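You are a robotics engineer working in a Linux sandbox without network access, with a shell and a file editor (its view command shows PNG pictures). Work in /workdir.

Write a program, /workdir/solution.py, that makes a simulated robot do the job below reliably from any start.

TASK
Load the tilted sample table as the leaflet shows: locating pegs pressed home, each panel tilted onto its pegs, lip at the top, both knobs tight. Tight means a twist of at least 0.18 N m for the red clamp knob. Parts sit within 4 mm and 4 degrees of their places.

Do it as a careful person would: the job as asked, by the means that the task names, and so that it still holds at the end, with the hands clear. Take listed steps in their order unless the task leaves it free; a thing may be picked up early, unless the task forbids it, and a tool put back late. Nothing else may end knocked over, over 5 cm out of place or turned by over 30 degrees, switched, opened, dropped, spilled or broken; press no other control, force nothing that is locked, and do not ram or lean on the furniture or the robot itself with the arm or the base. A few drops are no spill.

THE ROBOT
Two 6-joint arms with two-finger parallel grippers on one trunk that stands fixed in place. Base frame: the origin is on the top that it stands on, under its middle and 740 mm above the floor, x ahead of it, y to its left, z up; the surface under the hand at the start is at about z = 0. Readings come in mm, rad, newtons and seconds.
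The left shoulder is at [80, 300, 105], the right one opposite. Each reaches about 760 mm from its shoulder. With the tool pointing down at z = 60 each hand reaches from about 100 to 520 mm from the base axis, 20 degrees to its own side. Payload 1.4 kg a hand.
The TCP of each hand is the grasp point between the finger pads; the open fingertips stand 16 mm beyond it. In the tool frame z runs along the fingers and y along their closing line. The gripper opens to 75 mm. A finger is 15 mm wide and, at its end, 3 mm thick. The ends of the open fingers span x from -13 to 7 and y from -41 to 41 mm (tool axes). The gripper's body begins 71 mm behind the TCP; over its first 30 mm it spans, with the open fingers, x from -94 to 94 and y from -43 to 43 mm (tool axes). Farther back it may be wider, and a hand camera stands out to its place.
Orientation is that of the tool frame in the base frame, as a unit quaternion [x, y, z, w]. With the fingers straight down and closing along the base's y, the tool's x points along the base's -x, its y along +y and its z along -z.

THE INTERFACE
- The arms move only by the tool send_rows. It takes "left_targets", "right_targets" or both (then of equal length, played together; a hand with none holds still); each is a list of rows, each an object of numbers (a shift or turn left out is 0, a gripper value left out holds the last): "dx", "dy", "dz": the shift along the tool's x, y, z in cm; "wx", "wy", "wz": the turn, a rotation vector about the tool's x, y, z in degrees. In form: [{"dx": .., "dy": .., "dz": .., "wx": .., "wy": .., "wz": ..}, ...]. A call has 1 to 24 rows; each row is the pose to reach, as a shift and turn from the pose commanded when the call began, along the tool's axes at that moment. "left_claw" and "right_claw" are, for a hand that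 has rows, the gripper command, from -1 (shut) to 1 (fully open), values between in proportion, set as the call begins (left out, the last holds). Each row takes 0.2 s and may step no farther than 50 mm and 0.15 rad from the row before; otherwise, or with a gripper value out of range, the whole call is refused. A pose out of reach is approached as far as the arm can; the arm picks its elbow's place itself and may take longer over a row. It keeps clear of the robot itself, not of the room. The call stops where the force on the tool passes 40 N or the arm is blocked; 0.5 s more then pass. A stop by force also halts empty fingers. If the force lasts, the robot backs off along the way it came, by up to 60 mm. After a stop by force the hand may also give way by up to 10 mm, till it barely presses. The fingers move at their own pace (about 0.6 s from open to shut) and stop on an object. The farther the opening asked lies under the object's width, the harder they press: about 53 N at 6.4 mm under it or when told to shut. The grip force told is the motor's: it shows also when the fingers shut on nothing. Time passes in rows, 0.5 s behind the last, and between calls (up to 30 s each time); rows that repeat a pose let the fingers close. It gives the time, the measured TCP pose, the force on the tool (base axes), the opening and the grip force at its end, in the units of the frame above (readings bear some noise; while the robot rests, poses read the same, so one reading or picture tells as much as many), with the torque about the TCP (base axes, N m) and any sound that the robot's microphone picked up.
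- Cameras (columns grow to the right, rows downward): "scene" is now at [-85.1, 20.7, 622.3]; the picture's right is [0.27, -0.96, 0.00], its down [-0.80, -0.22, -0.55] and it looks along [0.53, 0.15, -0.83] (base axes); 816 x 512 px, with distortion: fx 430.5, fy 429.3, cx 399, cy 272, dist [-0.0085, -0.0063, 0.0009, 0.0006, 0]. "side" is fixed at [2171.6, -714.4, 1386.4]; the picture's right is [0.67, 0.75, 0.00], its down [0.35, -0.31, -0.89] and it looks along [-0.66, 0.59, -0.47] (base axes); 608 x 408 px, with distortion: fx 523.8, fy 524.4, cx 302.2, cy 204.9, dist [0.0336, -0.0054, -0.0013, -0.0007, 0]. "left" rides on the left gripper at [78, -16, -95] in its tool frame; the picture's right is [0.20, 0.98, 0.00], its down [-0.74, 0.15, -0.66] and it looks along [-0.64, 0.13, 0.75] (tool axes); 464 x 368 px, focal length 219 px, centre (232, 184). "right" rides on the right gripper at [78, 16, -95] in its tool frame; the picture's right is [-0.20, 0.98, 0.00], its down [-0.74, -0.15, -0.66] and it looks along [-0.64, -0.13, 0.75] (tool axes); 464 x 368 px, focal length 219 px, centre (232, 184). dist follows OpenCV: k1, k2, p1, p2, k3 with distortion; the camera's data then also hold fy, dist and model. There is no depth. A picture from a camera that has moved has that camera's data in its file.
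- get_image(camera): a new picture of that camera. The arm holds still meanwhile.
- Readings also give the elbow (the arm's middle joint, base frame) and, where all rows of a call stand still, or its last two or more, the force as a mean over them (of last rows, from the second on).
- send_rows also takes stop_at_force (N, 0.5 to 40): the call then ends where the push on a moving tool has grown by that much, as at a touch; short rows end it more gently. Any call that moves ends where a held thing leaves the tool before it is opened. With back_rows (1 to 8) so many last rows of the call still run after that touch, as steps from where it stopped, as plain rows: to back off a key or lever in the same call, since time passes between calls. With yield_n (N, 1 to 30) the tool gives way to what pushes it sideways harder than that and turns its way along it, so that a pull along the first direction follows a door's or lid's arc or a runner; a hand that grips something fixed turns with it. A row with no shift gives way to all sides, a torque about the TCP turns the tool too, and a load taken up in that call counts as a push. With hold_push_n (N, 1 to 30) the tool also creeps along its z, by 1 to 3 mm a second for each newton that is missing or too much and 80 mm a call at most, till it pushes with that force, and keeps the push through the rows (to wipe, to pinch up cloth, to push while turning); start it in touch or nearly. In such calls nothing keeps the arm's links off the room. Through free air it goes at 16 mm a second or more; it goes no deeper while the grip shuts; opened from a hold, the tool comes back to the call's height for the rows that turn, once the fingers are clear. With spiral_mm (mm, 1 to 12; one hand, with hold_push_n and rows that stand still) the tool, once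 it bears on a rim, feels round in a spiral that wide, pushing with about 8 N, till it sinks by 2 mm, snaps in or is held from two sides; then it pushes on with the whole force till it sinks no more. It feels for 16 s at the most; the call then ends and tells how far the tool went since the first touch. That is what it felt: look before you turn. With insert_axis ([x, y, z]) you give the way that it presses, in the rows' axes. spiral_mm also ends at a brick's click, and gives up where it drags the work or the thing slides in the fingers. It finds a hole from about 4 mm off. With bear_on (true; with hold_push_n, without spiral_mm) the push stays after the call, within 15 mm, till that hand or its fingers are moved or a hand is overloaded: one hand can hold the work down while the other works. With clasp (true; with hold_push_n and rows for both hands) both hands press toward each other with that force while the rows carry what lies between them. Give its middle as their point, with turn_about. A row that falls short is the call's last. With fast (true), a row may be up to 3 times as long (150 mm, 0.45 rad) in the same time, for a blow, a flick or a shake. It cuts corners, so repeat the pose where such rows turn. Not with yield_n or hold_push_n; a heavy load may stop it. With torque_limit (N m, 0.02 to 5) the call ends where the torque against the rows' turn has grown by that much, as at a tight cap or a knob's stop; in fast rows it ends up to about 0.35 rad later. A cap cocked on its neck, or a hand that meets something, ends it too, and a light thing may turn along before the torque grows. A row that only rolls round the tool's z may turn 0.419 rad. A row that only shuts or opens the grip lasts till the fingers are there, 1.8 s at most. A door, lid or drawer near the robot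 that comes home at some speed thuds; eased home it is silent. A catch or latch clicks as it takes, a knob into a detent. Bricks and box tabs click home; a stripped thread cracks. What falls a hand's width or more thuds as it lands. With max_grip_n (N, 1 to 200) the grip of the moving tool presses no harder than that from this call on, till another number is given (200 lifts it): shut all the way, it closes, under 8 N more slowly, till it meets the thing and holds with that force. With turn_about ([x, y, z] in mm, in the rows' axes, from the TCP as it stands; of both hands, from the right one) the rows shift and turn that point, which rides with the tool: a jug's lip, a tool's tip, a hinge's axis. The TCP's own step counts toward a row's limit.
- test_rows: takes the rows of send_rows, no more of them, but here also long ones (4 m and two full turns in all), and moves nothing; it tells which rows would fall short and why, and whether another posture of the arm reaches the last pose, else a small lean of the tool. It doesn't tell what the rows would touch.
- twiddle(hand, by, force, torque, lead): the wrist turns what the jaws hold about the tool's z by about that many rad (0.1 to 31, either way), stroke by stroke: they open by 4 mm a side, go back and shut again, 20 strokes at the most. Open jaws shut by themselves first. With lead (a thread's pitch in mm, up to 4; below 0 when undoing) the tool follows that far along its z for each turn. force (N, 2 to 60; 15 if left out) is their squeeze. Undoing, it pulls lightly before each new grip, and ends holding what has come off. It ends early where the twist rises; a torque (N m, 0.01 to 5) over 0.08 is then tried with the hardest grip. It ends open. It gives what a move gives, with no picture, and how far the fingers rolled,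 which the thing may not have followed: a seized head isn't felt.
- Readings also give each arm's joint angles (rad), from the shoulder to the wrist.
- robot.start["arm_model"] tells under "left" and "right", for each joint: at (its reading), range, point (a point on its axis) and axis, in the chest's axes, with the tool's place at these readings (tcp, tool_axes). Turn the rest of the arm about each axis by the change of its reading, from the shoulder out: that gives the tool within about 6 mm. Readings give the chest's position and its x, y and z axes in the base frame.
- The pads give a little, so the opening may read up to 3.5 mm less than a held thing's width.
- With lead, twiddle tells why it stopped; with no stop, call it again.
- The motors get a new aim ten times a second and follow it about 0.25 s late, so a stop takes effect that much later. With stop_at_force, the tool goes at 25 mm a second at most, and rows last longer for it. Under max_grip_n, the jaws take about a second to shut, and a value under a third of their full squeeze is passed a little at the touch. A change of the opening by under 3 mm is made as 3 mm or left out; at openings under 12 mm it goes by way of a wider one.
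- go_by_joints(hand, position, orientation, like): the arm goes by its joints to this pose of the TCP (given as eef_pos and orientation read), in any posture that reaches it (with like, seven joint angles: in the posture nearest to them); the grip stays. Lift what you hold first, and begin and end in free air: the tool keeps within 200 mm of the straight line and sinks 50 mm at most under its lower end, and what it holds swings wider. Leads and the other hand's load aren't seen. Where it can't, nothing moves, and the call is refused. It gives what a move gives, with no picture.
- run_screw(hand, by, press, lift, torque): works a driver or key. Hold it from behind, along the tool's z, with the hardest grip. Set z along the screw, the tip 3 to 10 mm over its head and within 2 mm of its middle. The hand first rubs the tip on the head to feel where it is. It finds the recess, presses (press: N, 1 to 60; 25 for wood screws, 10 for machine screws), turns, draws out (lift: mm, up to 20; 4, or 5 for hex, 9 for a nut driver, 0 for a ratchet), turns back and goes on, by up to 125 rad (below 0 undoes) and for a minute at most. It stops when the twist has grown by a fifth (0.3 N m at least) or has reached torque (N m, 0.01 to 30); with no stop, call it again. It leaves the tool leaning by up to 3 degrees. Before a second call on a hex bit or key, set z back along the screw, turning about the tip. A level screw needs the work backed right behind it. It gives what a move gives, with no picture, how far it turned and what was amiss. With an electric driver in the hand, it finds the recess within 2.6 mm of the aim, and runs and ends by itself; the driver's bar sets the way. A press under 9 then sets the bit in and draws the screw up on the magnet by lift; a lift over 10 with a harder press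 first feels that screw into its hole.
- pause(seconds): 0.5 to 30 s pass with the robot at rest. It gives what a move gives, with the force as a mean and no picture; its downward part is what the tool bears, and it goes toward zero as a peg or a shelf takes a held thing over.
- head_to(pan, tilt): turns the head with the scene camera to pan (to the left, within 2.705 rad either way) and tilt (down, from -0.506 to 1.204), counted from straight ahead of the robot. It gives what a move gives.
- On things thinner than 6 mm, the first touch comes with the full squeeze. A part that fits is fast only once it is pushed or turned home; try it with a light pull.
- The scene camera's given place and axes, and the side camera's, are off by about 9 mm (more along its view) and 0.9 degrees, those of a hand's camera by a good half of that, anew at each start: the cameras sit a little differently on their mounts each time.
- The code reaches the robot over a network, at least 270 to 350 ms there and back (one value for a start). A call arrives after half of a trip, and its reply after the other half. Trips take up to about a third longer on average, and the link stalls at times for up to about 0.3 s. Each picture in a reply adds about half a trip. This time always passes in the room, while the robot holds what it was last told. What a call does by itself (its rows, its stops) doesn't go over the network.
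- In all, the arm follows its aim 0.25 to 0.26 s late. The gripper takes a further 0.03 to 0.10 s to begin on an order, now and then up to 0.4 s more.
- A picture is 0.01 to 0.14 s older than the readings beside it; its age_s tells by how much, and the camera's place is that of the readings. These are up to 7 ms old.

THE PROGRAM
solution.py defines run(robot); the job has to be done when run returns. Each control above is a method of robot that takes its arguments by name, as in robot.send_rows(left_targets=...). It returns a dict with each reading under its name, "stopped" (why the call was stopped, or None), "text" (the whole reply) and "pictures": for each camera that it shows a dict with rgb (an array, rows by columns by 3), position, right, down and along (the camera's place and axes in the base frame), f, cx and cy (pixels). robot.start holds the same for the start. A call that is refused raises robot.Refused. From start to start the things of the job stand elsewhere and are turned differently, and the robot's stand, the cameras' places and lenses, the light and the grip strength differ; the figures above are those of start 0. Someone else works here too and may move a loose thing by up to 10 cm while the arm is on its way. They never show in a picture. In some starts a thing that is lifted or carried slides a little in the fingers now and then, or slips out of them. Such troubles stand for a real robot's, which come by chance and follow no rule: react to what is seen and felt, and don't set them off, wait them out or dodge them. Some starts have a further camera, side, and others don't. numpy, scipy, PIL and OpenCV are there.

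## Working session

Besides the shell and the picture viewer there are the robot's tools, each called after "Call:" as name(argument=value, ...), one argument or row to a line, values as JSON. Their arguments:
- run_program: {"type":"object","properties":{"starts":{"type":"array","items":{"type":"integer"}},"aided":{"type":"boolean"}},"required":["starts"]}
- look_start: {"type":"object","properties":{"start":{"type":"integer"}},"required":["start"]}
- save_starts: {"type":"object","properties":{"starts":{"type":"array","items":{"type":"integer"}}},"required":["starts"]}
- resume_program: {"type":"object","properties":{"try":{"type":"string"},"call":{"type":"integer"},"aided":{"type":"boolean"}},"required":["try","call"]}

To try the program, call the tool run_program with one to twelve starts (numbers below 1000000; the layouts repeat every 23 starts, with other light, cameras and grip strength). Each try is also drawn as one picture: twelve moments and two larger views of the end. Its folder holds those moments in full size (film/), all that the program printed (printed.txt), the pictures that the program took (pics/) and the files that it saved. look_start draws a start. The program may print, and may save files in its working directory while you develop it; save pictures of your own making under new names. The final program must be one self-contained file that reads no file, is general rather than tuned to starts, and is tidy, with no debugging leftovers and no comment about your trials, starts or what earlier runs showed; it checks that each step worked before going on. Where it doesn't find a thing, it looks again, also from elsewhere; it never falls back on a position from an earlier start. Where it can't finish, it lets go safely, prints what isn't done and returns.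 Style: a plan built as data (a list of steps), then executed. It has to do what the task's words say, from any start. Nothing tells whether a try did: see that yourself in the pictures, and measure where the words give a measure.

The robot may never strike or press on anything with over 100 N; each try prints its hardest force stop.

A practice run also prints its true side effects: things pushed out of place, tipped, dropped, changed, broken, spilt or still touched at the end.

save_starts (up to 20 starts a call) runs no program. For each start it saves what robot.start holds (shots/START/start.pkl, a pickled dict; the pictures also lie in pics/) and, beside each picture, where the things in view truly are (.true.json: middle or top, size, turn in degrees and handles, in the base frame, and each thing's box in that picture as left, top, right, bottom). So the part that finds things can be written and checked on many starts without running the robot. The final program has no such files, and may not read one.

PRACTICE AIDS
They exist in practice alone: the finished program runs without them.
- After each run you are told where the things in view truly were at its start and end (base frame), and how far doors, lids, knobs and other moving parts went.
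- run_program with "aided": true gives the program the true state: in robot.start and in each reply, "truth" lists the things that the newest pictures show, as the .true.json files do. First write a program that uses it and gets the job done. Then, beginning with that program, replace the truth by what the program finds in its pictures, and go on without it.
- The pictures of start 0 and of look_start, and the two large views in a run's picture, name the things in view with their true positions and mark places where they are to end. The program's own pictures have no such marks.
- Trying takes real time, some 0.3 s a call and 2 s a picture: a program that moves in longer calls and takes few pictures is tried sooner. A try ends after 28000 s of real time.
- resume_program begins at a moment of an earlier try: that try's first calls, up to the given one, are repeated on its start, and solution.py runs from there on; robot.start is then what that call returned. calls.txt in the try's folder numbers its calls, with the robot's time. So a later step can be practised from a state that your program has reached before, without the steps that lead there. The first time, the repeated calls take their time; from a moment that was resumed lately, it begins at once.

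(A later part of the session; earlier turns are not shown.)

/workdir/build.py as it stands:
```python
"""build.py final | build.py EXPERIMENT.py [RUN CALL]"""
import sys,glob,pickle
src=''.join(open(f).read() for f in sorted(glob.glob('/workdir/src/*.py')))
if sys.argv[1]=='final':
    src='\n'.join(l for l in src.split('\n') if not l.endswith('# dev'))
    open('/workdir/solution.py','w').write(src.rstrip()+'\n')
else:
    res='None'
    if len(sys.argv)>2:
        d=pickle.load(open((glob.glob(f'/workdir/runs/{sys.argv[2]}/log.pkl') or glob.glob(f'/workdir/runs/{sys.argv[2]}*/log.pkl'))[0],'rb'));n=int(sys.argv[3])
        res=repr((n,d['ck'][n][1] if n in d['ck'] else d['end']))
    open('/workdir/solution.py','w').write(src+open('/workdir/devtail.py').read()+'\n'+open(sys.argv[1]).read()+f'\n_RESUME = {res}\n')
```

```bash
cd /workdir && python3 build.py final && sed -n 1,420p solution.py
```

```text
"""Load the tilted sample table: six locating pegs, three panels, two clamp knobs.

Lengths are in mm and angles in rad. A pose is a 4 x 4 matrix in the base frame.
The job is the list PLAN at the end of the file; run() works through it.
"""
import itertools
from dataclasses import dataclass, replace

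import cv2
import numpy as np
from numpy.linalg import inv, norm
from scipy.optimize import least_squares
from scipy.sparse.csgraph import dijkstra
from scipy.spatial.transform import Rotation

X, Y, Z = 0, 1, 2
DEG = np.pi / 180


class Setback(Exception):
    """A step did not work out; it may be tried again."""


# ---------------------------------------------------------------- geometry

def shift(x=0.0, y=0.0, z=0.0):
    x, y, z = np.broadcast_arrays(x, y, z)
    pose = np.tile(np.eye(4), x.shape + (1, 1))
    pose[..., :3, 3] = np.stack([x, y, z], -1)
    return pose


def turn(axis, angle):
    pose = np.tile(np.eye(4), np.shape(angle) + (1, 1))
    i, j = (axis + 1) % 3, (axis + 2) % 3
    pose[..., i, i] = pose[..., j, j] = np.cos(angle)
    pose[..., j, i] = np.sin(angle)
    pose[..., i, j] = -np.sin(angle)
    return pose


def frame(rotation, position):
    pose = shift(*position)
    pose[:3, :3] = rotation
    return pose


def from_vector(vector):
    """The pose of a shift and a rotation vector."""
    return frame(cv2.Rodrigues(np.array(vector[3:], float))[0], vector[:3])


def to_vector(pose):
    return np.r_[pose[:3, 3], Rotation.from_matrix(pose[:3, :3]).as_rotvec()]


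def carry(pose, points):
    """Points, given in the frame of a pose, in the frame outside it."""
    points = np.asarray(points, float)
    if points.ndim == 1:
        return pose[..., :3, :3] @ points + pose[..., :3, 3]
    return points @ np.swapaxes(pose[..., :3, :3], -1, -2) + pose[..., None, :3, 3]


def place(pose):
    return pose[..., :3, 3]


def unit(vector):
    return vector / (norm(vector, axis=-1, keepdims=True) + 1e-12)


def between(start, end, share):
    """The pose that lies a share of the straight way from start to end."""
    return start @ from_vector(to_vector(inv(start) @ end) * share)


def pointing(yaw, pitch, roll=0.0):
    """A tool whose fingers lean from straight down by pitch, toward the bearing yaw."""
    return turn(Z, yaw) @ turn(Y, np.pi - pitch) @ turn(Z, roll)


def grid(*ranges):
    """All combinations of the values, as one flat array for each range."""
    return [values.ravel() for values in np.meshgrid(*ranges, indexing='ij')]


def circle(radius, z=0.0, count=24):
    angle = np.arange(count) * 2 * np.pi / count
    return np.c_[radius * np.cos(angle), radius * np.sin(angle), np.full(count, float(z))]


def corners(low, high):
    return np.array(list(itertools.product(*zip(low, high))), float)


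def box(pose, low, high):
    """An obstacle: the way into its own frame and its half sizes."""
    low, high = np.array(low, float), np.array(high, float)
    return inv(pose @ shift(*(low + high) / 2)), (high - low) / 2


def box_distance(obstacle, points):
    inward, half = obstacle
    beyond = np.abs(points @ inward[:3, :3].T + inward[:3, 3]) - half
    return norm(np.maximum(beyond, 0), axis=-1) + np.minimum(beyond.max(-1), 0)


def balls(start, end, radius, count):
    return np.c_[np.linspace(start, end, count), np.full(count, radius)]


def ball_gap(several, single):
    """For each of several sets of balls, the gap to one other set, up to 60 mm."""
    (centres, radii), (theirs, sizes) = several, single
    near = np.all((theirs > centres.min((0, 1)) - 165) & (theirs < centres.max((0, 1)) + 165), -1)
    squares = (centres ** 2).sum(-1)[..., None] + (theirs[near] ** 2).sum(-1) - 2 * centres @ theirs[near].T
    return (np.sqrt(np.abs(squares)) - radii[:, None] - sizes[near]).min((1, 2), initial=60)


# ---------------------------------------------------------------- the arms

SIDE = {'left': -1, 'right': 1}
LOWEST = np.array([-2.583, -1.535, 0.035, -1.535, 0.035, -2.059])
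HIGHEST = np.array([3.019, 2.059, 3.054, 1.535, 3.106, 2.059])
SHOULDER = np.array([20.0, 0, 105])
UPPER_ARM = 264.0
FOREARM = np.array([-60.0, 0, 245])
WRIST = 74.0
TOOL = np.array([44.0, 0, 166.3])
FINGERTIP = 16.0
FULL_OPENING = 75.0
STICTION = np.array([4.5, 9, 10, 7.5, 8.5, 7]) / 1000    # how far each joint trails its command
STIFFNESS = np.array([80, 80, 80, 10, 10, 10])          # in N m per rad
# What a joint's reading lacks, in mrad: a fixed part, a part per N m of load, and its play.
USUAL_ERRORS = np.array([[0, 7, -6, 20, 3, 0], [0, 0.55, 0.9, 2.5, 10.5, 0], [-2.6, -0.25, 0.15, -0.2, -0.65, -0.6]]) / 1000
ERROR_DOUBT = np.array([[12, 7, 10, 42, 32, 45], [0.1, 0.4, 0.9, 2.5, 2.5, 0.1], [0.5, 0.3, 0.3, 0.3, 0.5, 0.4]]) / 1000
# How the arm's foot stands off its nominal place, as a shift and a rotation vector.
USUAL_STAND = np.array([5, -1, -3.5, 0, -0.018, 0])
STAND_DOUBT = np.array([12, 3.5, 2.5, 0.005, 0.006, 1e-4])
JOINT_COST = np.array([1.0, 1.0, 0.8, 0.5, 0.4, 0.3])
ROW_SHIFT, ROW_TURN, ROWS = 36.0, 0.115, 24
ROW_KEYS = ('dx', 'dy', 'dz', 'wx', 'wy', 'wz')
ROOM = 20.0    # clearance on the way from one place to another


def foot(hand):
    return np.array([60.0, -300.0 * SIDE[hand], 0])


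def links(hand, joints):
    """The frames of upper arm, forearm, wrist and tool."""
    side, q = SIDE[hand], np.moveaxis(joints, -1, 0)
    upper = shift(*foot(hand)) @ turn(Z, side * q[0]) @ shift(*SHOULDER) @ turn(Y, q[1])
    fore = upper @ shift(z=UPPER_ARM) @ turn(Y, q[2])
    wrist = fore @ shift(*FOREARM) @ turn(Y, q[3])
    tool = (wrist @ shift(z=WRIST) @ turn(X, side * (q[4] - np.pi / 2))
            @ turn(Z, side * q[5]) @ shift(*TOOL))
    return upper, fore, wrist, tool


def tool_pose(hand, joints):
    return links(hand, joints)[3]


def solve_joints(hand, pose):
    """The joint angles for a tool pose, elbow up; NaN where it lies too far."""
    side = SIDE[hand]
    x, y, z = np.moveaxis(carry(pose, -TOOL) - foot(hand), -1, 0)
    bearing = np.arctan2(y, x)
    local = turn(Z, -bearing) @ pose
    pitch = np.arctan2(local[..., 0, 2], local[..., 2, 2]) % (2 * np.pi)
    out = np.hypot(x, y) - SHOULDER[X] - WRIST * np.sin(pitch)
    up = z - SHOULDER[Z] - WRIST * np.cos(pitch)
    fore = norm(FOREARM)
    cosine = (out ** 2 + up ** 2 - UPPER_ARM ** 2 - fore ** 2) / (2 * UPPER_ARM * fore)
    bend = np.arccos(np.where(np.abs(cosine) <= 1, cosine, np.nan))
    lift = np.arctan2(out, up) - np.arctan2(fore * np.sin(bend), UPPER_ARM + fore * np.cos(bend))
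    elbow = bend + np.arctan2(-FOREARM[X], FOREARM[Z])
    return np.stack([side * bearing, lift, elbow, pitch - lift - elbow,
                     np.pi / 2 - side * np.arcsin(np.clip(local[..., 1, 2], -1, 1)),
                     side * np.arctan2(local[..., 1, 0], local[..., 1, 1])], -1)


def weight_torque(hand, joints):
    """Roughly what the arm's own weight asks of each joint, in N m."""
    upper, fore, wrist, tool = links(hand, joints)
    masses = [(1.5, carry(upper, [0, 0, UPPER_ARM / 2])), (1.0, carry(fore, FOREARM / 2)),
              (0.9, carry(wrist, [-25, 0, WRIST])), (0.8, carry(tool, [-40, 0, -85]))]
    hinges = [(place(link), link[..., :3, Y]) for link in (upper, fore, wrist)]
    hinges.append((carry(wrist, [0, 0, WRIST]), SIDE[hand] * wrist[..., :3, X]))
    torque = np.zeros(np.shape(joints))
    for k, (point, axis) in enumerate(hinges):
        for mass, centre in masses[k:]:
            lever = centre - point
            torque[..., k + 1] += mass * 9.81e-3 * (lever[..., X] * axis[..., Y] - lever[..., Y] * axis[..., X])
    return torque


def row_lengths(poses):
    """The steps from each pose to the next, counted in rows."""
    turns = Rotation.from_matrix((inv(poses[:-1]) @ poses[1:])[:, :3, :3]).magnitude()
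    return np.maximum(norm(np.diff(place(poses), axis=0), axis=-1) / ROW_SHIFT, turns / ROW_TURN)


def finger_balls(opening):
    """Balls (x, y, z, radius) that fill the fingers, in the tool frame."""
    parts = []
    for side, (back, count) in itertools.product((-1, 1), ((1.5, 3), (8, 3), (16, 4), (26, 4), (38, 5), (52, 5))):
        radius = 1.5 + 0.17 * back
        y, z = side * (opening / 2 + radius), FINGERTIP - back
        parts.append(balls([6 - radius, y, z], [-6 - back + 1.4 * radius, y, z], radius, count))
    return np.vstack(parts)


def body_balls(hand):
    """Balls that fill the gripper's body and its camera."""
    parts = [balls([-74, side * 24, -80], [-13, side * 24, -80], 21, 3) for side in (-1, 1)]
    parts += [balls([-86, side * 38, -57], [-2, side * 38, -57], 9, 5) for side in (-1, 1)]
    parts.append(balls([-44, 0, -120], [-44, 0, -165], 35, 2))
    parts.append(balls([20, 8 * SIDE[hand], -112], [55, 12 * SIDE[hand], -110], 13, 2))
    return np.vstack(parts + [[86, 16 * SIDE[hand], -105, 22]])


LINK_BALLS = (balls([0, 0, 0], [0, 0, UPPER_ARM], 52, 5),
              balls([-60, 0, 0], [-60, 0, 220], 42, 5),
              np.array([[0, 0, 0, 42], [-55, 0, WRIST, 44], [0, 0, WRIST, 40]], float))


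class Arm:
    """One arm: where it truly is, what it would touch, and how to move it."""

    def __init__(self, cell, hand):
        self.cell, self.hand = cell, hand
        self.aim = self.read_joints()     # the joint command that stands
        self.heading = np.zeros(6)        # the way each joint went last
        self.errors = USUAL_ERRORS
        self.stand = USUAL_STAND
        self.told_mount = inv(self.read_pose()) @ camera_pose(cell.reading['pictures'][hand])
        self.mount = self.told_mount
        self.sightings = []               # of the table
        self.seen_tcp = None              # where its camera sees the TCP
        self.held = None                  # a thing, with its pose in the tool frame
        self.mishaps = []                 # the tool poses of grasps that did not work out

    def read(self, name):
        return self.cell.reading[f'{self.hand}_{name}']

    def read_pose(self):
        return frame(Rotation.from_quat(self.read('orientation')).as_matrix(), self.read('eef_pos'))

    def read_joints(self):
        return np.delete(self.read('joint angles'), 2)

    def width(self):
        return float(self.read('gripper_width'))

    def leeway(self, joints):
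        """How far postures are from the joints' limits, a stretched elbow, a folded wrist and a wrist over the foot."""
        told = joints - self.errors[0]
        low = np.maximum(LOWEST, [-2.2, -1.2, 0.55, -9, 0.35, -9])
        high = np.minimum(HIGHEST, [2.2, 9, 2.85, 9, 2.8, 9])
        pitches = np.cumsum(told[..., 1:4], -1) + [0, np.arctan2(FOREARM[X], FOREARM[Z]), 0]
        out = SHOULDER[X] + np.sin(pitches) @ [UPPER_ARM, norm(FOREARM), WRIST]
        return np.nan_to_num(np.minimum(np.minimum(told - low, high - told).min(-1), (out - 60) / 200), nan=-1.0)

    def slack(self):
        return np.clip(self.aim - self.read_joints(), -STICTION, STICTION)

    def misreading(self, joints, heading):
        offset, give, play = self.errors
        return offset + give * weight_torque(self.hand, joints) + play * heading

    def joints(self):
        return self.read_joints() + self.misreading(self.read_joints(), self.heading)

    def base(self):
        return shift(*foot(self.hand)) @ from_vector(self.stand) @ shift(*-foot(self.hand))

    def pose(self, joints=None):
        return self.base() @ tool_pose(self.hand, self.joints() if joints is None else joints)

    def solve(self, pose):
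        return solve_joints(self.hand, inv(self.base()) @ pose)

    def shape(self, joints, opening=None, snug=0.0, bare=False):
        """The centres and radii of the balls that fill the arm, from the shoulder out.

        Fingers and load, whose places are known best, count as thinner by snug.
        """
        tip = [finger_balls(self.width() if opening is None else opening)]
        tip += [self.held.balls()] if self.held and not bare else []
        groups = LINK_BALLS + (np.vstack([body_balls(self.hand), np.vstack(tip) - [0, 0, 0, snug]]),)
        centres = [carry(self.base() @ link, group[:, :3]) for link, group in zip(links(self.hand, joints), groups)]
        return np.concatenate(centres, -2), np.concatenate([group[:, 3] for group in groups])

    def clearance(self, joints, ignore=(), **outfit):
        """For each posture, the gap to the nearest obstacle, up to 60 mm."""
        centres, radii = self.shape(np.atleast_2d(joints), **outfit)
        upper, outer = len(LINK_BALLS[0]), sum(map(len, LINK_BALLS[:2]))
        gap = np.minimum((centres[..., Z] - radii).min(-1), 60)
        middle, sweep = centres.mean(0), norm(np.ptp(centres, axis=0), axis=-1)
        for name, obstacle in self.cell.obstacles():
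            if name not in ignore and name != self.hand:
                near = box_distance(obstacle, middle) < 60 + radii + sweep
                if near.any():
                    gap = np.minimum(gap, (box_distance(obstacle, centres[:, near]) - radii[near]).min(-1))
        own = np.concatenate([centres[:, :upper], np.tile(foot(self.hand) + [0, 0, 45], (len(centres), 1, 1))], 1)
        apart = norm(centres[:, outer:, None] - own[:, None], axis=-1) - radii[outer:, None] - 55
        gap = np.minimum(gap, apart.min((1, 2)))
        other = self.cell.other(self)
        if other not in ignore:
            gap = np.minimum(gap, ball_gap((centres, radii), other.shape(other.joints())))
        return gap

    def route(self, goal, opening=None):
        """Postures that lead clear of everything from here to the goal."""
        ends = np.array([self.joints(), goal])
        end_gaps = self.clearance(ends, opening=opening)

        def is_free(a, b):
            way = np.linspace(a, b, 3 + int(norm((b - a) * JOINT_COST) / 0.025))
            near_ends = end_gaps - 1.5 + 40 * norm((way[:, None] - ends) * JOINT_COST, axis=-1)
            return np.all(self.clearance(way, opening=opening) >= np.minimum(near_ends.min(1), ROOM))

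        if is_free(*ends):
            return [goal]
        raised = self.solve(np.array([move for pose in self.pose(ends) for far in (30, 70, 120)
                                      for move in (shift(z=far) @ pose, pose @ shift(z=-far))]))
        for spread in (0.15, 0.3, 0.6):
            share = self.cell.chance.uniform(size=(70, 1))
            drawn = (ends[0] + share * (ends[1] - ends[0]) + spread * np.array([0, -1, 0, 0, 0, 0])
                     + spread * self.cell.chance.normal(size=(70, 6)))
            nodes = np.vstack([raised, drawn])
            nodes = nodes[self.leeway(nodes) > 0.03]
            nodes = np.vstack([ends, nodes[self.clearance(nodes, opening=opening) > min(ROOM, end_gaps.min() + 10)]])
            length = norm((nodes[:, None] - nodes) * JOINT_COST, axis=-1) + 0.1
            checked = set()
            for _ in range(150):
                before = dijkstra(length, indices=0, return_predecessors=True)[1]
                if before[1] < 0:
                    break
                chain = [1]
                while chain[0] != 0:
                    chain.insert(0, before[chain[0]])
                for edge in zip(chain, chain[1:]):
                    if edge not in checked and not is_free(*nodes[list(edge)]):
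                        length[edge] = length[edge[::-1]] = 0
                        break
                    checked.add(edge)
                else:
                    return list(nodes[chain[1:]])
        raise Setback(f'no free way for the {self.hand} arm')

    def send(self, aims, opening=None, heading=None, learn=0.25, **options):
        """One call whose rows are the given joint commands, with more between where they lie far apart."""
        aims = np.clip(aims, LOWEST + 0.01, HIGHEST - 0.01)
        way = np.array([self.aim, *aims])
        if np.isnan(way).any():
            raise Setback(f'out of reach for the {self.hand} arm')
        parts = np.ceil(row_lengths(tool_pose(self.hand, way)) / (3.5 if options.get('fast') else 1.2) + 1e-9).astype(int)
        way = np.vstack([np.linspace(a, b, count + 1)[1:] for a, b, count in zip(way, way[1:], parts)])
        steps = np.array([to_vector(pose) for pose in inv(tool_pose(self.hand, self.aim)) @ tool_pose(self.hand, way)])
        rows = [dict(zip(ROW_KEYS, step.tolist())) for step in steps / [10, 10, 10, DEG, DEG, DEG]]
        if opening is not None:
            options[f'{self.hand}_claw'] = float(np.clip(2 * opening / FULL_OPENING - 1, -1, 1))
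        before = self.read_joints()
        reply = self.cell.call('send_rows', **{f'{self.hand}_targets': rows}, **options)
        if 'out of reach' in reply['text']:
            reply['stopped'] = reply['stopped'] or 'out of reach'
        after = self.read_joints()
        moved = np.abs(after - before) > 0.0015
        self.heading = np.where(moved, np.sign(after - before) if heading is None else heading, self.heading)
        lead = aims[-1] - after
        usual = np.where(moved, self.heading * STICTION, np.clip(lead, -STICTION, STICTION))
        self.aim = after if reply['stopped'] else aims[-1] + learn * np.clip(usual - lead, -0.012, 0.012)
        return reply

    def follow(self, postures, opening=None, pace=1.0, **options):
        """Move through true postures, easing in and out and leading each joint by its stiction."""
        way = np.array([self.joints()] + list(postures))
        way = np.vstack([way[:1]] + [np.linspace(a, b, 13)[1:] for a, b in zip(way, way[1:])])
        effort = np.maximum(row_lengths(self.pose(way)), np.abs(np.diff(way, axis=0)).max(-1) / 0.2)
        along = np.r_[0, np.cumsum(effort / pace + 1e-9)]
        calls = int(along[-1] / (ROWS - 4)) + 1
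        count = int(np.ceil(along[-1] / calls)) + 2
        speed = np.minimum(np.minimum(np.arange(1, count + 1), np.arange(count, 0, -1)) / 3, 1)
        last = way[0]
        for call in range(calls):
            aims, heading, slack = [], self.heading, self.slack()
            for at in (call + np.cumsum(speed) / speed.sum()) * along[-1] / calls:
                posture = np.array([np.interp(at, along, column) for column in way.T])
                slack = np.clip(slack + 12 * (posture - last), -STICTION, STICTION)
                heading = np.where(np.abs(slack) >= STICTION, np.sign(slack), heading)
                aims.append(posture - self.misreading(posture, heading) + slack)
                last = posture
            reply = self.send(aims, opening, heading, **options)
            if reply['stopped']:
                break
        return reply

    def must(self, reply):
        if reply['stopped']:
            raise Setback(f"the {self.hand} arm was stopped: {reply['stopped']}")

    def go(self, goal, opening=None):
        """Move by a free route to a pose or posture."""
        goal = self.solve(goal) if np.ndim(goal) == 2 else goal
        if self.leeway(goal) < 0:
            raise Setback(f'out of reach for the {self.hand} arm')
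        self.must(self.follow(self.route(goal, max(self.width(), opening or 0)), opening))
        if np.abs(self.aim - self.read_joints()).max() > 0.035:    # a stop may leave the robot's command off the one kept here
            self.aim = self.read_joints() + self.heading * STICTION
            self.must(self.follow([goal]))

    def line(self, goal, opening=None, pace=0.5, **options):
        """Move the tool straight to a pose."""
        start = self.pose()
        step = to_vector(inv(start) @ goal)
        count = 1 + int(norm(step[:3]) / 10 + norm(step[3:]) / 0.1)
```

```bash
cd /workdir && sed -n 420,810p solution.py
```

```text
        count = 1 + int(norm(step[:3]) / 10 + norm(step[3:]) / 0.1)
        postures = self.solve(np.array([between(start, goal, k / count) for k in range(1, count + 1)]))
        if self.leeway(postures[-1]) < -0.03 or np.isnan(postures).any():
            raise Setback(f'out of reach for the {self.hand} arm')
        return self.follow(postures, opening, pace, **options)

    def settle(self, goal, within=1.3, tries=3, depth=1.0, about=np.eye(4), lever=30):
        """Correct what the soft joints leave of the way to a pose in free air.

        A joint that has to turn back jumps a little, so as few as possible are moved.
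        """
        weights, goal = np.array([1, 1, depth, lever, lever, lever]), goal @ about
        for _ in range(tries):
            back = inv(self.pose() @ about)
            miss = weights * to_vector(back @ goal)
            nudged = back @ self.pose(self.joints() + 1e-4 * np.eye(6)) @ about
            slopes = np.array([weights * to_vector(pose) for pose in nudged]).T / 1e-4
            choices = []
            for used in itertools.product((0, 1), repeat=6):
                part = slopes * used
                step = np.linalg.solve(part.T @ part + 400 * np.eye(6), part.T @ miss)
                jump = np.where(step * self.heading < 0, 0.003, 0.0012) * norm(part, axis=0)
                choices.append((norm(np.r_[miss - slopes @ step, jump]), step))
            left, step = min(choices, key=lambda choice: choice[0])
            if norm(miss) < max(within, 1.15 * left):
                break
            heading = np.where(step != 0, np.sign(step), self.heading)
            step -= self.errors[2] * (heading - self.heading)
            lead = np.maximum(0.65 * STICTION, np.minimum(heading * (self.aim - self.read_joints()), 1.5 * STICTION))
            aim = np.where(step != 0, self.read_joints() + step + heading * lead, self.aim)
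            self.must(self.send([(self.aim + aim) / 2, aim], heading=heading, learn=0))
        return norm(weights * to_vector(inv(self.pose() @ about) @ goal))

    def strain(self, forces, point):
        """The joint offsets at which the soft joints bear with forces on a point of the tool."""
        nudged = carry(self.pose(self.joints() + 1e-4 * np.eye(6)), point)
        return 10 * np.asarray(forces) @ (nudged - carry(self.pose(), point)).T / STIFFNESS

    def grip(self, opening, force=200):
        """Open or shut the fingers on the spot; gives their width."""
        self.send([self.aim] * 3, opening, learn=0, max_grip_n=force)
        return self.width()


# ---------------------------------------------------------------- the hand cameras

MOUNT_DOUBT = np.array([4.5, 4.5, 4.5, 0.007, 0.007, 0.007])


def camera_pose(picture):
    u, _, v = np.linalg.svd(np.c_[picture['right'], picture['down'], picture['along']])
    return frame(u @ v, picture['position'])


def finger_outline(side, opening):
    """Points around one finger, in the tool frame."""
    profile = [(6, 16, 3), (-6, 16, 3), (8, 10, 4), (10, -45, 25), (10, -60, 27), (-55, -35, 20), (-92, -50, 25)]
    return np.array([(x, side * (opening / 2 + out), z) for x, z, thick in profile for out in (0, thick)])


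@dataclass
class Edges:
    """Points on the outlines of a thing, each with the way its edge runs.

    Seen from the camera the thing lies to the left of that way. The contrast is
    1 where it is darker than what lies beside it, -1 where brighter, 0 where unknown.
    """
    points: np.ndarray
    runs: np.ndarray
    contrast: np.ndarray

    @staticmethod
    def join(parts):
        return Edges(*(np.concatenate([getattr(part, name) for part in parts])
                       for name in ('points', 'runs', 'contrast')))

    @staticmethod
    def line(start, end, count, contrast=0):
        start, end = np.asarray(start, float), np.asarray(end, float)
        share = 0.08 + 0.84 * (np.arange(count)[:, None] + 0.5) / count
        return Edges(start + share * (end - start), np.tile(unit(end - start), (count, 1)), np.full(count, contrast))

    @staticmethod
    def rings(centres, radius, count, contrast=0):
        rim = circle(1, count=count)
        points = (np.asarray(centres, float)[:, None] + radius * rim).reshape(-1, 3)
        return Edges(points, np.tile(np.cross([0, 0, 1], rim), (len(centres), 1)), np.full(len(points), contrast))

    def only(self, keep):
        return Edges(self.points[keep], self.runs[keep], self.contrast[keep])


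def finger_edges(eye):
    """The outline of the fully open fingers."""
    lines = [([-43, 0, -38], [-10, 0, 10], 14), ([4.4, 0.2, 16], [4.4, 1.2, 16], 2),
             ([7.1, 2, 14], [8.3, 6.3, -15.2], 8), ([8.3, 6.3, -15.2], [9.4, 21.8, -55], 12)]
    return Edges.join([Edges.line(*((np.array([start, end]) + [0, FULL_OPENING / 2, 0]) * [1, side, 1])[::-side], count, 1)
                       for side in (-1, 1) for start, end, count in lines])


@dataclass
class Fit:
    """A pose found from edges, how well they fix it, and how many of them agree."""
    pose: np.ndarray
    information: np.ndarray
    agreeing: int
    share: float
    support: float = 0.0    # the agreeing edges, counted by their strength


class View:
    """One picture of a hand camera."""

    def __init__(self, arm):
        picture = arm.cell.robot.get_image(camera=arm.hand)['pictures'][arm.hand]
        self.arm, self.heading, self.opening = arm, arm.heading, arm.width()
        self.rgb = cv2.GaussianBlur(np.asarray(picture['rgb'], np.float32), (0, 0), 0.6)
        self.focal, self.centre = picture['f'], np.array([picture['cx'], picture['cy']])
        self.read = solve_joints(arm.hand, camera_pose(picture) @ inv(arm.told_mount))
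        self.free = np.ones(self.rgb.shape[:2], np.uint8)
        for side in (-1, 1):
            self.cover(carry(self.tool(), finger_outline(side, self.opening)), 3 if arm.seen_tcp is not None else 6 if arm.sightings else 20)
        self.cover(carry(self.tool(), corners([-94, -60, -72], [9, 60, -58])), 6)

    def tool(self):
        return self.arm.pose(self.read + self.arm.misreading(self.read, self.heading))

    def camera(self):
        return self.tool() @ self.arm.mount

    def flatten(self, seen):
        return seen[..., :2] / np.maximum(seen[..., 2:], 1) * self.focal + self.centre

    def project(self, points):
        return self.flatten(carry(inv(self.camera()), points))

    def rays(self, pixels):
        pixels = (np.asarray(pixels, float) - self.centre) / self.focal
        return np.concatenate([pixels, np.ones_like(pixels[..., :1])], -1) @ self.camera()[:3, :3].T

    def on_level(self, pixels, height):
        """Where the rays through pixels meet a level plane."""
        eye, rays = place(self.camera()), self.rays(pixels)
        return eye + rays * (height - eye[Z]) / np.minimum(rays[..., Z:], -1e-3)

    def silhouette(self, points, margin=0):
        """The mask of the convex body around points."""
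        seen = carry(inv(self.camera()), points)
        mask = np.zeros(self.free.shape, np.uint8)
        if (seen[:, Z] > 5).sum() > 2:
            hull = cv2.convexHull(np.round(self.flatten(seen[seen[:, Z] > 5])).astype(np.int32))
            cv2.fillConvexPoly(mask, hull, 1)
            if margin:
                cv2.polylines(mask, [hull], True, 1, 2 * margin)
        return mask

    def cover(self, points, margin=3):
        self.free = self.free & (1 - self.silhouette(points, margin))

    def hide(self, thing, outer):
        """Leave out what a thing fills, whose pose is given in an outer frame."""
        for part in BOXES[thing.kind]:
            self.cover(carry(outer @ thing.pose, corners(*part)), 2)

    def sample(self, image, pixels):
        return cv2.remap(image, pixels[..., 0].astype(np.float32), pixels[..., 1].astype(np.float32),
                         cv2.INTER_LINEAR, borderMode=cv2.BORDER_REPLICATE)

    def shows(self, pixels, free=None):
        free = self.free if free is None else free
        inside = np.all((pixels > 3) & (pixels < np.array(free.shape[::-1]) - 4), -1)
        column, row = np.moveaxis(np.where(inside[..., None], pixels, 0).astype(int), -1, 0)
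        return inside & (free[row, column] > 0)

    def seek_edges(self, image, pixels, normals, contrast, reach):
        """Along each normal, the offset of the likeliest edge and its strength."""
        steps = np.arange(-reach - 1.5, reach + 1.6, 0.5)
        profile = np.atleast_3d(self.sample(image, pixels[:, None] + normals[:, None] * steps[:, None]))
        slope = (profile[:, 4:] + profile[:, 3:-1] - profile[:, 1:-3] - profile[:, :-4]) / 3
        steps, grey = steps[2:-2], slope.mean(-1)
        any_change = np.sqrt((slope ** 2).mean(-1) + 2 * ((slope - grey[..., None]) ** 2).mean(-1))
        strength = np.where(contrast[:, None] == 0, any_change, grey * contrast[:, None])
        peak = (strength[:, 1:-1] >= strength[:, 2:]) & (strength[:, 1:-1] >= strength[:, :-2])
        merit = np.sqrt(np.maximum(strength, 0)) * np.exp(-0.5 * (steps / reach) ** 2)
        best, each = np.argmax(merit[:, 1:-1] * peak, 1) + 1, np.arange(len(pixels))
        before, at, after = (strength[each, best + k] for k in (-1, 0, 1))
        offset = steps[best] + 0.5 * np.clip(0.5 * (before - after) / np.minimum(before - 2 * at + after, -1e-3), -0.5, 0.5)
        return offset, np.where(peak[each, best - 1], at, 0)

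    def fit(self, edges_of, pose, doubt, reaches=(6, 4, 3, 2, 2), image=None, free=None):
        """Move a pose, as far as its doubt allows, till the thing's edges lie on those in the picture."""
        image = self.rgb if image is None else image
        camera = self.camera()
        first = seen = inv(camera) @ pose
        prior = np.diag(1 / np.asarray(doubt, float) ** 2)
        for reach in reaches:
            edges = edges_of(place(inv(seen)))
            points = carry(seen, edges.points)
            edges = edges.only((points[:, Z] > 20) & self.shows(self.flatten(points), free))
            if len(edges.points) < 6:
                return Fit(pose, np.zeros((6, 6)), 0, 0.0)
            pixels = self.flatten(carry(seen, edges.points))
            runs = unit(self.flatten(carry(seen, edges.points + 0.1 * edges.runs)) - pixels)
            normals = np.c_[-runs[:, 1], runs[:, 0]]
            offset, strength = self.seek_edges(image, pixels, normals, edges.contrast, reach)
            found = pixels + normals * offset[:, None]
            for _ in range(4):
                points = carry(seen, edges.points)
                misfit = ((found - self.flatten(points)) * normals).sum(-1)
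                slope = np.c_[normals, -(normals * points[:, :2]).sum(-1) / points[:, Z]] * self.focal / points[:, Z:]
                slope = slope @ seen[:3, :3]
                slope = np.c_[slope, np.cross(edges.points, slope)]
                weight = (strength > 3) * np.clip(strength / 15, 0, 1) / (1 + (misfit / (0.25 * reach)) ** 2)
                information = slope.T @ (slope * weight[:, None])
                pull = slope.T @ (weight * misfit) - prior @ to_vector(inv(first) @ seen)
                seen = seen @ from_vector(np.linalg.solve(information + prior, pull))
        agree = (strength > 3) & (np.abs(misfit) < 1)
        return Fit(camera @ seen, information, int(agree.sum()), float(agree.mean()),
                   float((np.clip(strength / 12, 0, 1) / (1 + (misfit / 0.6) ** 2)).sum()))


def viewpoint(arm, points, distance, toward, roll=None, aside=(0.0, 0.0), gap=30):
    """A free posture from which the camera sees the points, about along a direction."""
    points = np.atleast_2d(points)
    yaw, pitch, rolls, far = grid(np.arange(-180, 180, 15) * DEG, np.arange(0, 75, 7) * DEG,
                                  np.arange(-180, 180, 15) * DEG, distance * np.array([0.85, 1, 1.15]))
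    tools = pointing(yaw, pitch, rolls)
    cameras = tools @ arm.mount
    sight = cameras[:, :3, :3] @ unit(np.array([aside[0], aside[1] - 0.45, 1]))
    astray = np.arccos(np.clip(sight @ unit(np.asarray(toward, float)), -1, 1))
    tools[:, :3, 3] = points.mean(0) - sight * far[:, None] - place(cameras)
    joints = arm.solve(tools)
    seen = carry(inv(tools @ arm.mount), points)
    across, down = np.moveaxis(seen[..., :2] / np.maximum(seen[..., 2:], 1), -1, 0)
    shown = (np.abs(across) < 0.97) & (down > -0.78) & (down < np.maximum(-0.15, 0.8 * np.abs(across) - 0.45))
    cost = (4 * astray + 3 * np.abs(np.log(far / distance)) - 5 * shown.mean(-1) + 0.3 * np.abs(joints[:, 4] - np.pi / 2)
            + 0.15 * norm((joints - arm.joints()) * JOINT_COST, axis=-1) + 0.03 / np.maximum(arm.leeway(joints), 0.05))
    if roll is not None:
        cost += 1.2 * np.abs(joints[:, 5] - roll)
    return first_free(arm, joints, cost, gap)


def first_free(arm, joints, cost, gap, **options):
    """The cheapest of the postures that is within reach and keeps the gap."""
    order = np.flatnonzero(arm.leeway(joints) > 0.05)
    order = order[np.argsort(cost[order])]
    for start in range(0, min(len(order), 1200), 40):
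        batch = joints[order[start:start + 40]]
        free = arm.clearance(batch, **options) >= gap
        if free.any():
            return batch[free.argmax()]
    raise Setback(f'no free posture for the {arm.hand} arm')


# ---------------------------------------------------------------- the sample table
# Its frame lies on the plate, in the middle of the row of holes: x runs along the row
# to the robot's right, y up the slope, z out of the plate.

TILT = 47.3 * DEG
ROW_HEIGHT = 63.0
SLOT_PITCH = 126.0
HOLES = np.array([-156.8, -94.9, -31, 31, 94.9, 156.8])
HOLE_RADIUS = 3.85
RAILS = SLOT_PITCH * np.array([-1.5, -0.5, 0.5, 1.5])
RAIL_SPANS = ((17.7, 60.2), (119.8, 158.0))
RAIL_FOOT, RAIL_TOP, RAIL_HEIGHT = 5.5, 3.9, 5.5
PLATE = np.array([[-196.4, -18.1], [196.4, 176.2]])
STUDS = np.array([[-SLOT_PITCH / 2, 90], [SLOT_PITCH / 2, 90]])
STUD_RADIUS, STUD = 4.0, 10.0


def table_pose(x, y, yaw):
    return shift(x, y, ROW_HEIGHT) @ turn(Z, yaw - np.pi / 2) @ turn(X, TILT)


def table_edges(eye):
    parts = [Edges.rings(np.c_[HOLES, 0 * HOLES, 0 * HOLES], HOLE_RADIUS, 12, 1)]
    (left, low), (right, high) = PLATE
    outline = [(left, low, 0), (right, low, 0), (right, high, 0), (left, high, 0)]
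    parts += [Edges.line(outline[k], outline[(k + 1) % 4], count) for k, count in enumerate((40, 16, 30, 16))]
    for x, (low, high) in itertools.product(RAILS, RAIL_SPANS):
        base, top = (np.array([(x - half, low, z), (x + half, low, z), (x + half, high, z), (x - half, high, z)])
                     for half, z in ((RAIL_FOOT, 0), (RAIL_TOP, RAIL_HEIGHT)))
        for k, count in enumerate((2, 6, 2, 6)):
            following = (k + 1) % 4
            flank_shows = np.cross(base[following] - base[k], top[k] - base[k]) @ (eye - base[k]) > 0
            rim = base if flank_shows and count == 6 else top
            parts.append(Edges.line(rim[k], rim[following], count, -1))
    return Edges.join(parts)


def table_marks():
    """The holes, then the middles of the rails."""
    return np.array([(x, 0, 0) for x in HOLES] + [(x, np.mean(span), 0) for x in RAILS for span in RAIL_SPANS])


def spot_table(view, guess, reach):
    """A rough pose of the bare table, from the pattern of its dark holes and bright rails."""
    cell = 1.5
    xs, ys = np.arange(-410 - reach[0], 410 + reach[0], cell), np.arange(-70 - reach[1], 240 + reach[1], cell)
    pixels = view.project(carry(guess, np.dstack([*np.meshgrid(xs, ys), np.ones((len(ys), len(xs)))])))
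    shown = view.shows(pixels)
    grey = cv2.GaussianBlur(np.log(view.sample(view.rgb.mean(-1), pixels) + 12), (0, 0), 1)
    closed = [cv2.morphologyEx(grey, cv2.MORPH_CLOSE, np.ones(shape)) for shape in ((1, 11), (11, 1))]
    holes = np.clip((np.minimum(*closed) - grey) / 0.5, 0, 1)
    rails = np.clip(cv2.blur(cv2.morphologyEx(grey, cv2.MORPH_TOPHAT, np.ones((1, 15))), (3, 17)) / 0.3, 0, 1)
    holes, rails = (cv2.GaussianBlur(cv2.dilate(marks * shown, np.ones((5, 5))), (0, 0), 1.5) for marks in (holes, rails))
    bare = cv2.blur(-(is_bench(view.sample(view.rgb, pixels)) & shown).astype(np.float32), (9, 9))
    points = table_marks()
    marks = [(rails if y else holes, x, y) for x, y, _ in points]
    against = [(bare, x, y) for x in np.linspace(-170, 170, 5) for y in (10, 90)]
    against += [(-0.5 * rails, side * 2.5 * SLOT_PITCH, np.mean(span)) for side in (-1, 1) for span in RAIL_SPANS]
    columns, rows = (int(2 * span / cell) - 4 for span in reach)
    best = (-np.inf, None)
    sizes = 1 + np.linspace(-1, 1, 11) * (0.05 + reach[1] / 600)
    for angle, size, taller in zip(*grid(np.arange(-9, 9.1, 1.5) * DEG, sizes, [0.92, 0.96, 1, 1.04, 1.08])):
        warp, score = turn(Z, angle)[:2, :2] @ np.diag([size, size * taller]), 0
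        for image, x, y in marks + against:
            column, row = np.round((warp @ [x, y] - reach - [xs[0], ys[0]]) / cell).astype(int)
            score = score + image[row:row + rows, column:column + columns]
        row, column = np.unravel_index(score.argmax(), score.shape)
        if score[row, column] > best[0]:
            best = (score[row, column], warp, np.array([column, row]) * cell - reach)
    found = view.project(carry(guess, np.c_[points[:, :2] @ best[1].T + best[2], points[:, 2]]))
    inward = inv(view.camera()) @ guess @ shift(*best[2])
    step = least_squares(lambda step: np.r_[(view.flatten(carry(inward @ from_vector(step), points)) - found).ravel(),
                                            step[:3] / 50, step[3:] / 0.05],
                         np.zeros(6), x_scale=[1, 1, 1, 0.005, 0.005, 0.005]).x
    return view.camera() @ inward @ from_vector(step)


def is_bench(rgb):
    red, green, blue = np.moveaxis(rgb + 4, -1, 0)
    return (green ** 2 > 1.27 * red * blue) & (green > 1.08 * red) & (green > blue)


@dataclass
class Sighting:
    """The table as a camera saw it, with the readings of the moment."""
    read: np.ndarray
    heading: np.ndarray
    seen: np.ndarray
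    weights: np.ndarray

    @staticmethod
    def of(view, fit):
        seen = inv(view.camera()) @ fit.pose
        scatter = inv(fit.information / 3 + np.diag([1e-4] * 3 + [1] * 3))
        lever = np.eye(6)
        lever[:3, 3:] = np.cross(np.eye(3), place(inv(seen)))
        scatter += lever @ np.diag([0.25] * 3 + [0.0012] * 3) ** 2 @ lever.T
        return Sighting(view.read, view.heading, seen, np.linalg.cholesky(inv(scatter)).T)


def calibrate(cell, afresh=False):
    """Fit the table's place and the errors of the arms and their cameras to all sightings; gives the misfits."""
    arms = [arm for arm in cell.arms if arm.sightings]
    scale = np.r_[ERROR_DOUBT.ravel(), STAND_DOUBT, MOUNT_DOUBT]

    def adopt(values):
        cell.table_place = values[:3] * [100, 100, 0.1]
        for arm, own in zip(arms, values[3:].reshape(len(arms), -1) * scale):
            arm.errors = USUAL_ERRORS + own[:18].reshape(3, 6)
            arm.stand = USUAL_STAND + own[18:24]
            arm.mount = arm.told_mount @ from_vector(own[24:])

    def misfits(arm):
        read, heading, seen, weights = (np.array([getattr(each, name) for each in arm.sightings])
                                        for name in ('read', 'heading', 'seen', 'weights'))
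        off = inv(arm.pose(read + arm.misreading(read, heading)) @ arm.mount @ seen) @ cell.table()
        off = np.c_[place(off), Rotation.from_matrix(off[:, :3, :3]).as_rotvec()]
        return np.einsum('nij,nj->ni', weights, off)

    def residuals(values):
        adopt(values)
        tamed = [off / (1 + (off ** 2).sum(-1, keepdims=True) / 60) ** 0.4 for off in map(misfits, arms)]
        fingers = [carry(arm.mount, arm.seen_tcp) / [0.25, 0.15, 0.3] for arm in arms if arm.seen_tcp is not None]
        return np.concatenate([np.concatenate(tamed).ravel(), *fingers, values[2:]])

    present = np.concatenate([np.r_[(arm.errors - USUAL_ERRORS).ravel(), arm.stand - USUAL_STAND,
                                    to_vector(inv(arm.told_mount) @ arm.mount)] / scale for arm in arms])
    starts = [np.r_[cell.table_place / [100, 100, 0.1], share * present] for share in ((1, 0) if afresh else (1,))]
    adopt(min((least_squares(residuals, start, max_nfev=25) for start in starts), key=lambda result: result.cost).x)
    return {arm: norm(misfits(arm), axis=-1) for arm in arms}


# ---------------------------------------------------------------- the loose things
# A panel's frame lies on the middle of its sheet, with y toward the lip; the block's on the
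# middle of its top. A peg's lies under its head and a knob's under its flange, with z up the axis.

PANEL = np.array([55.0, 75.0])
```

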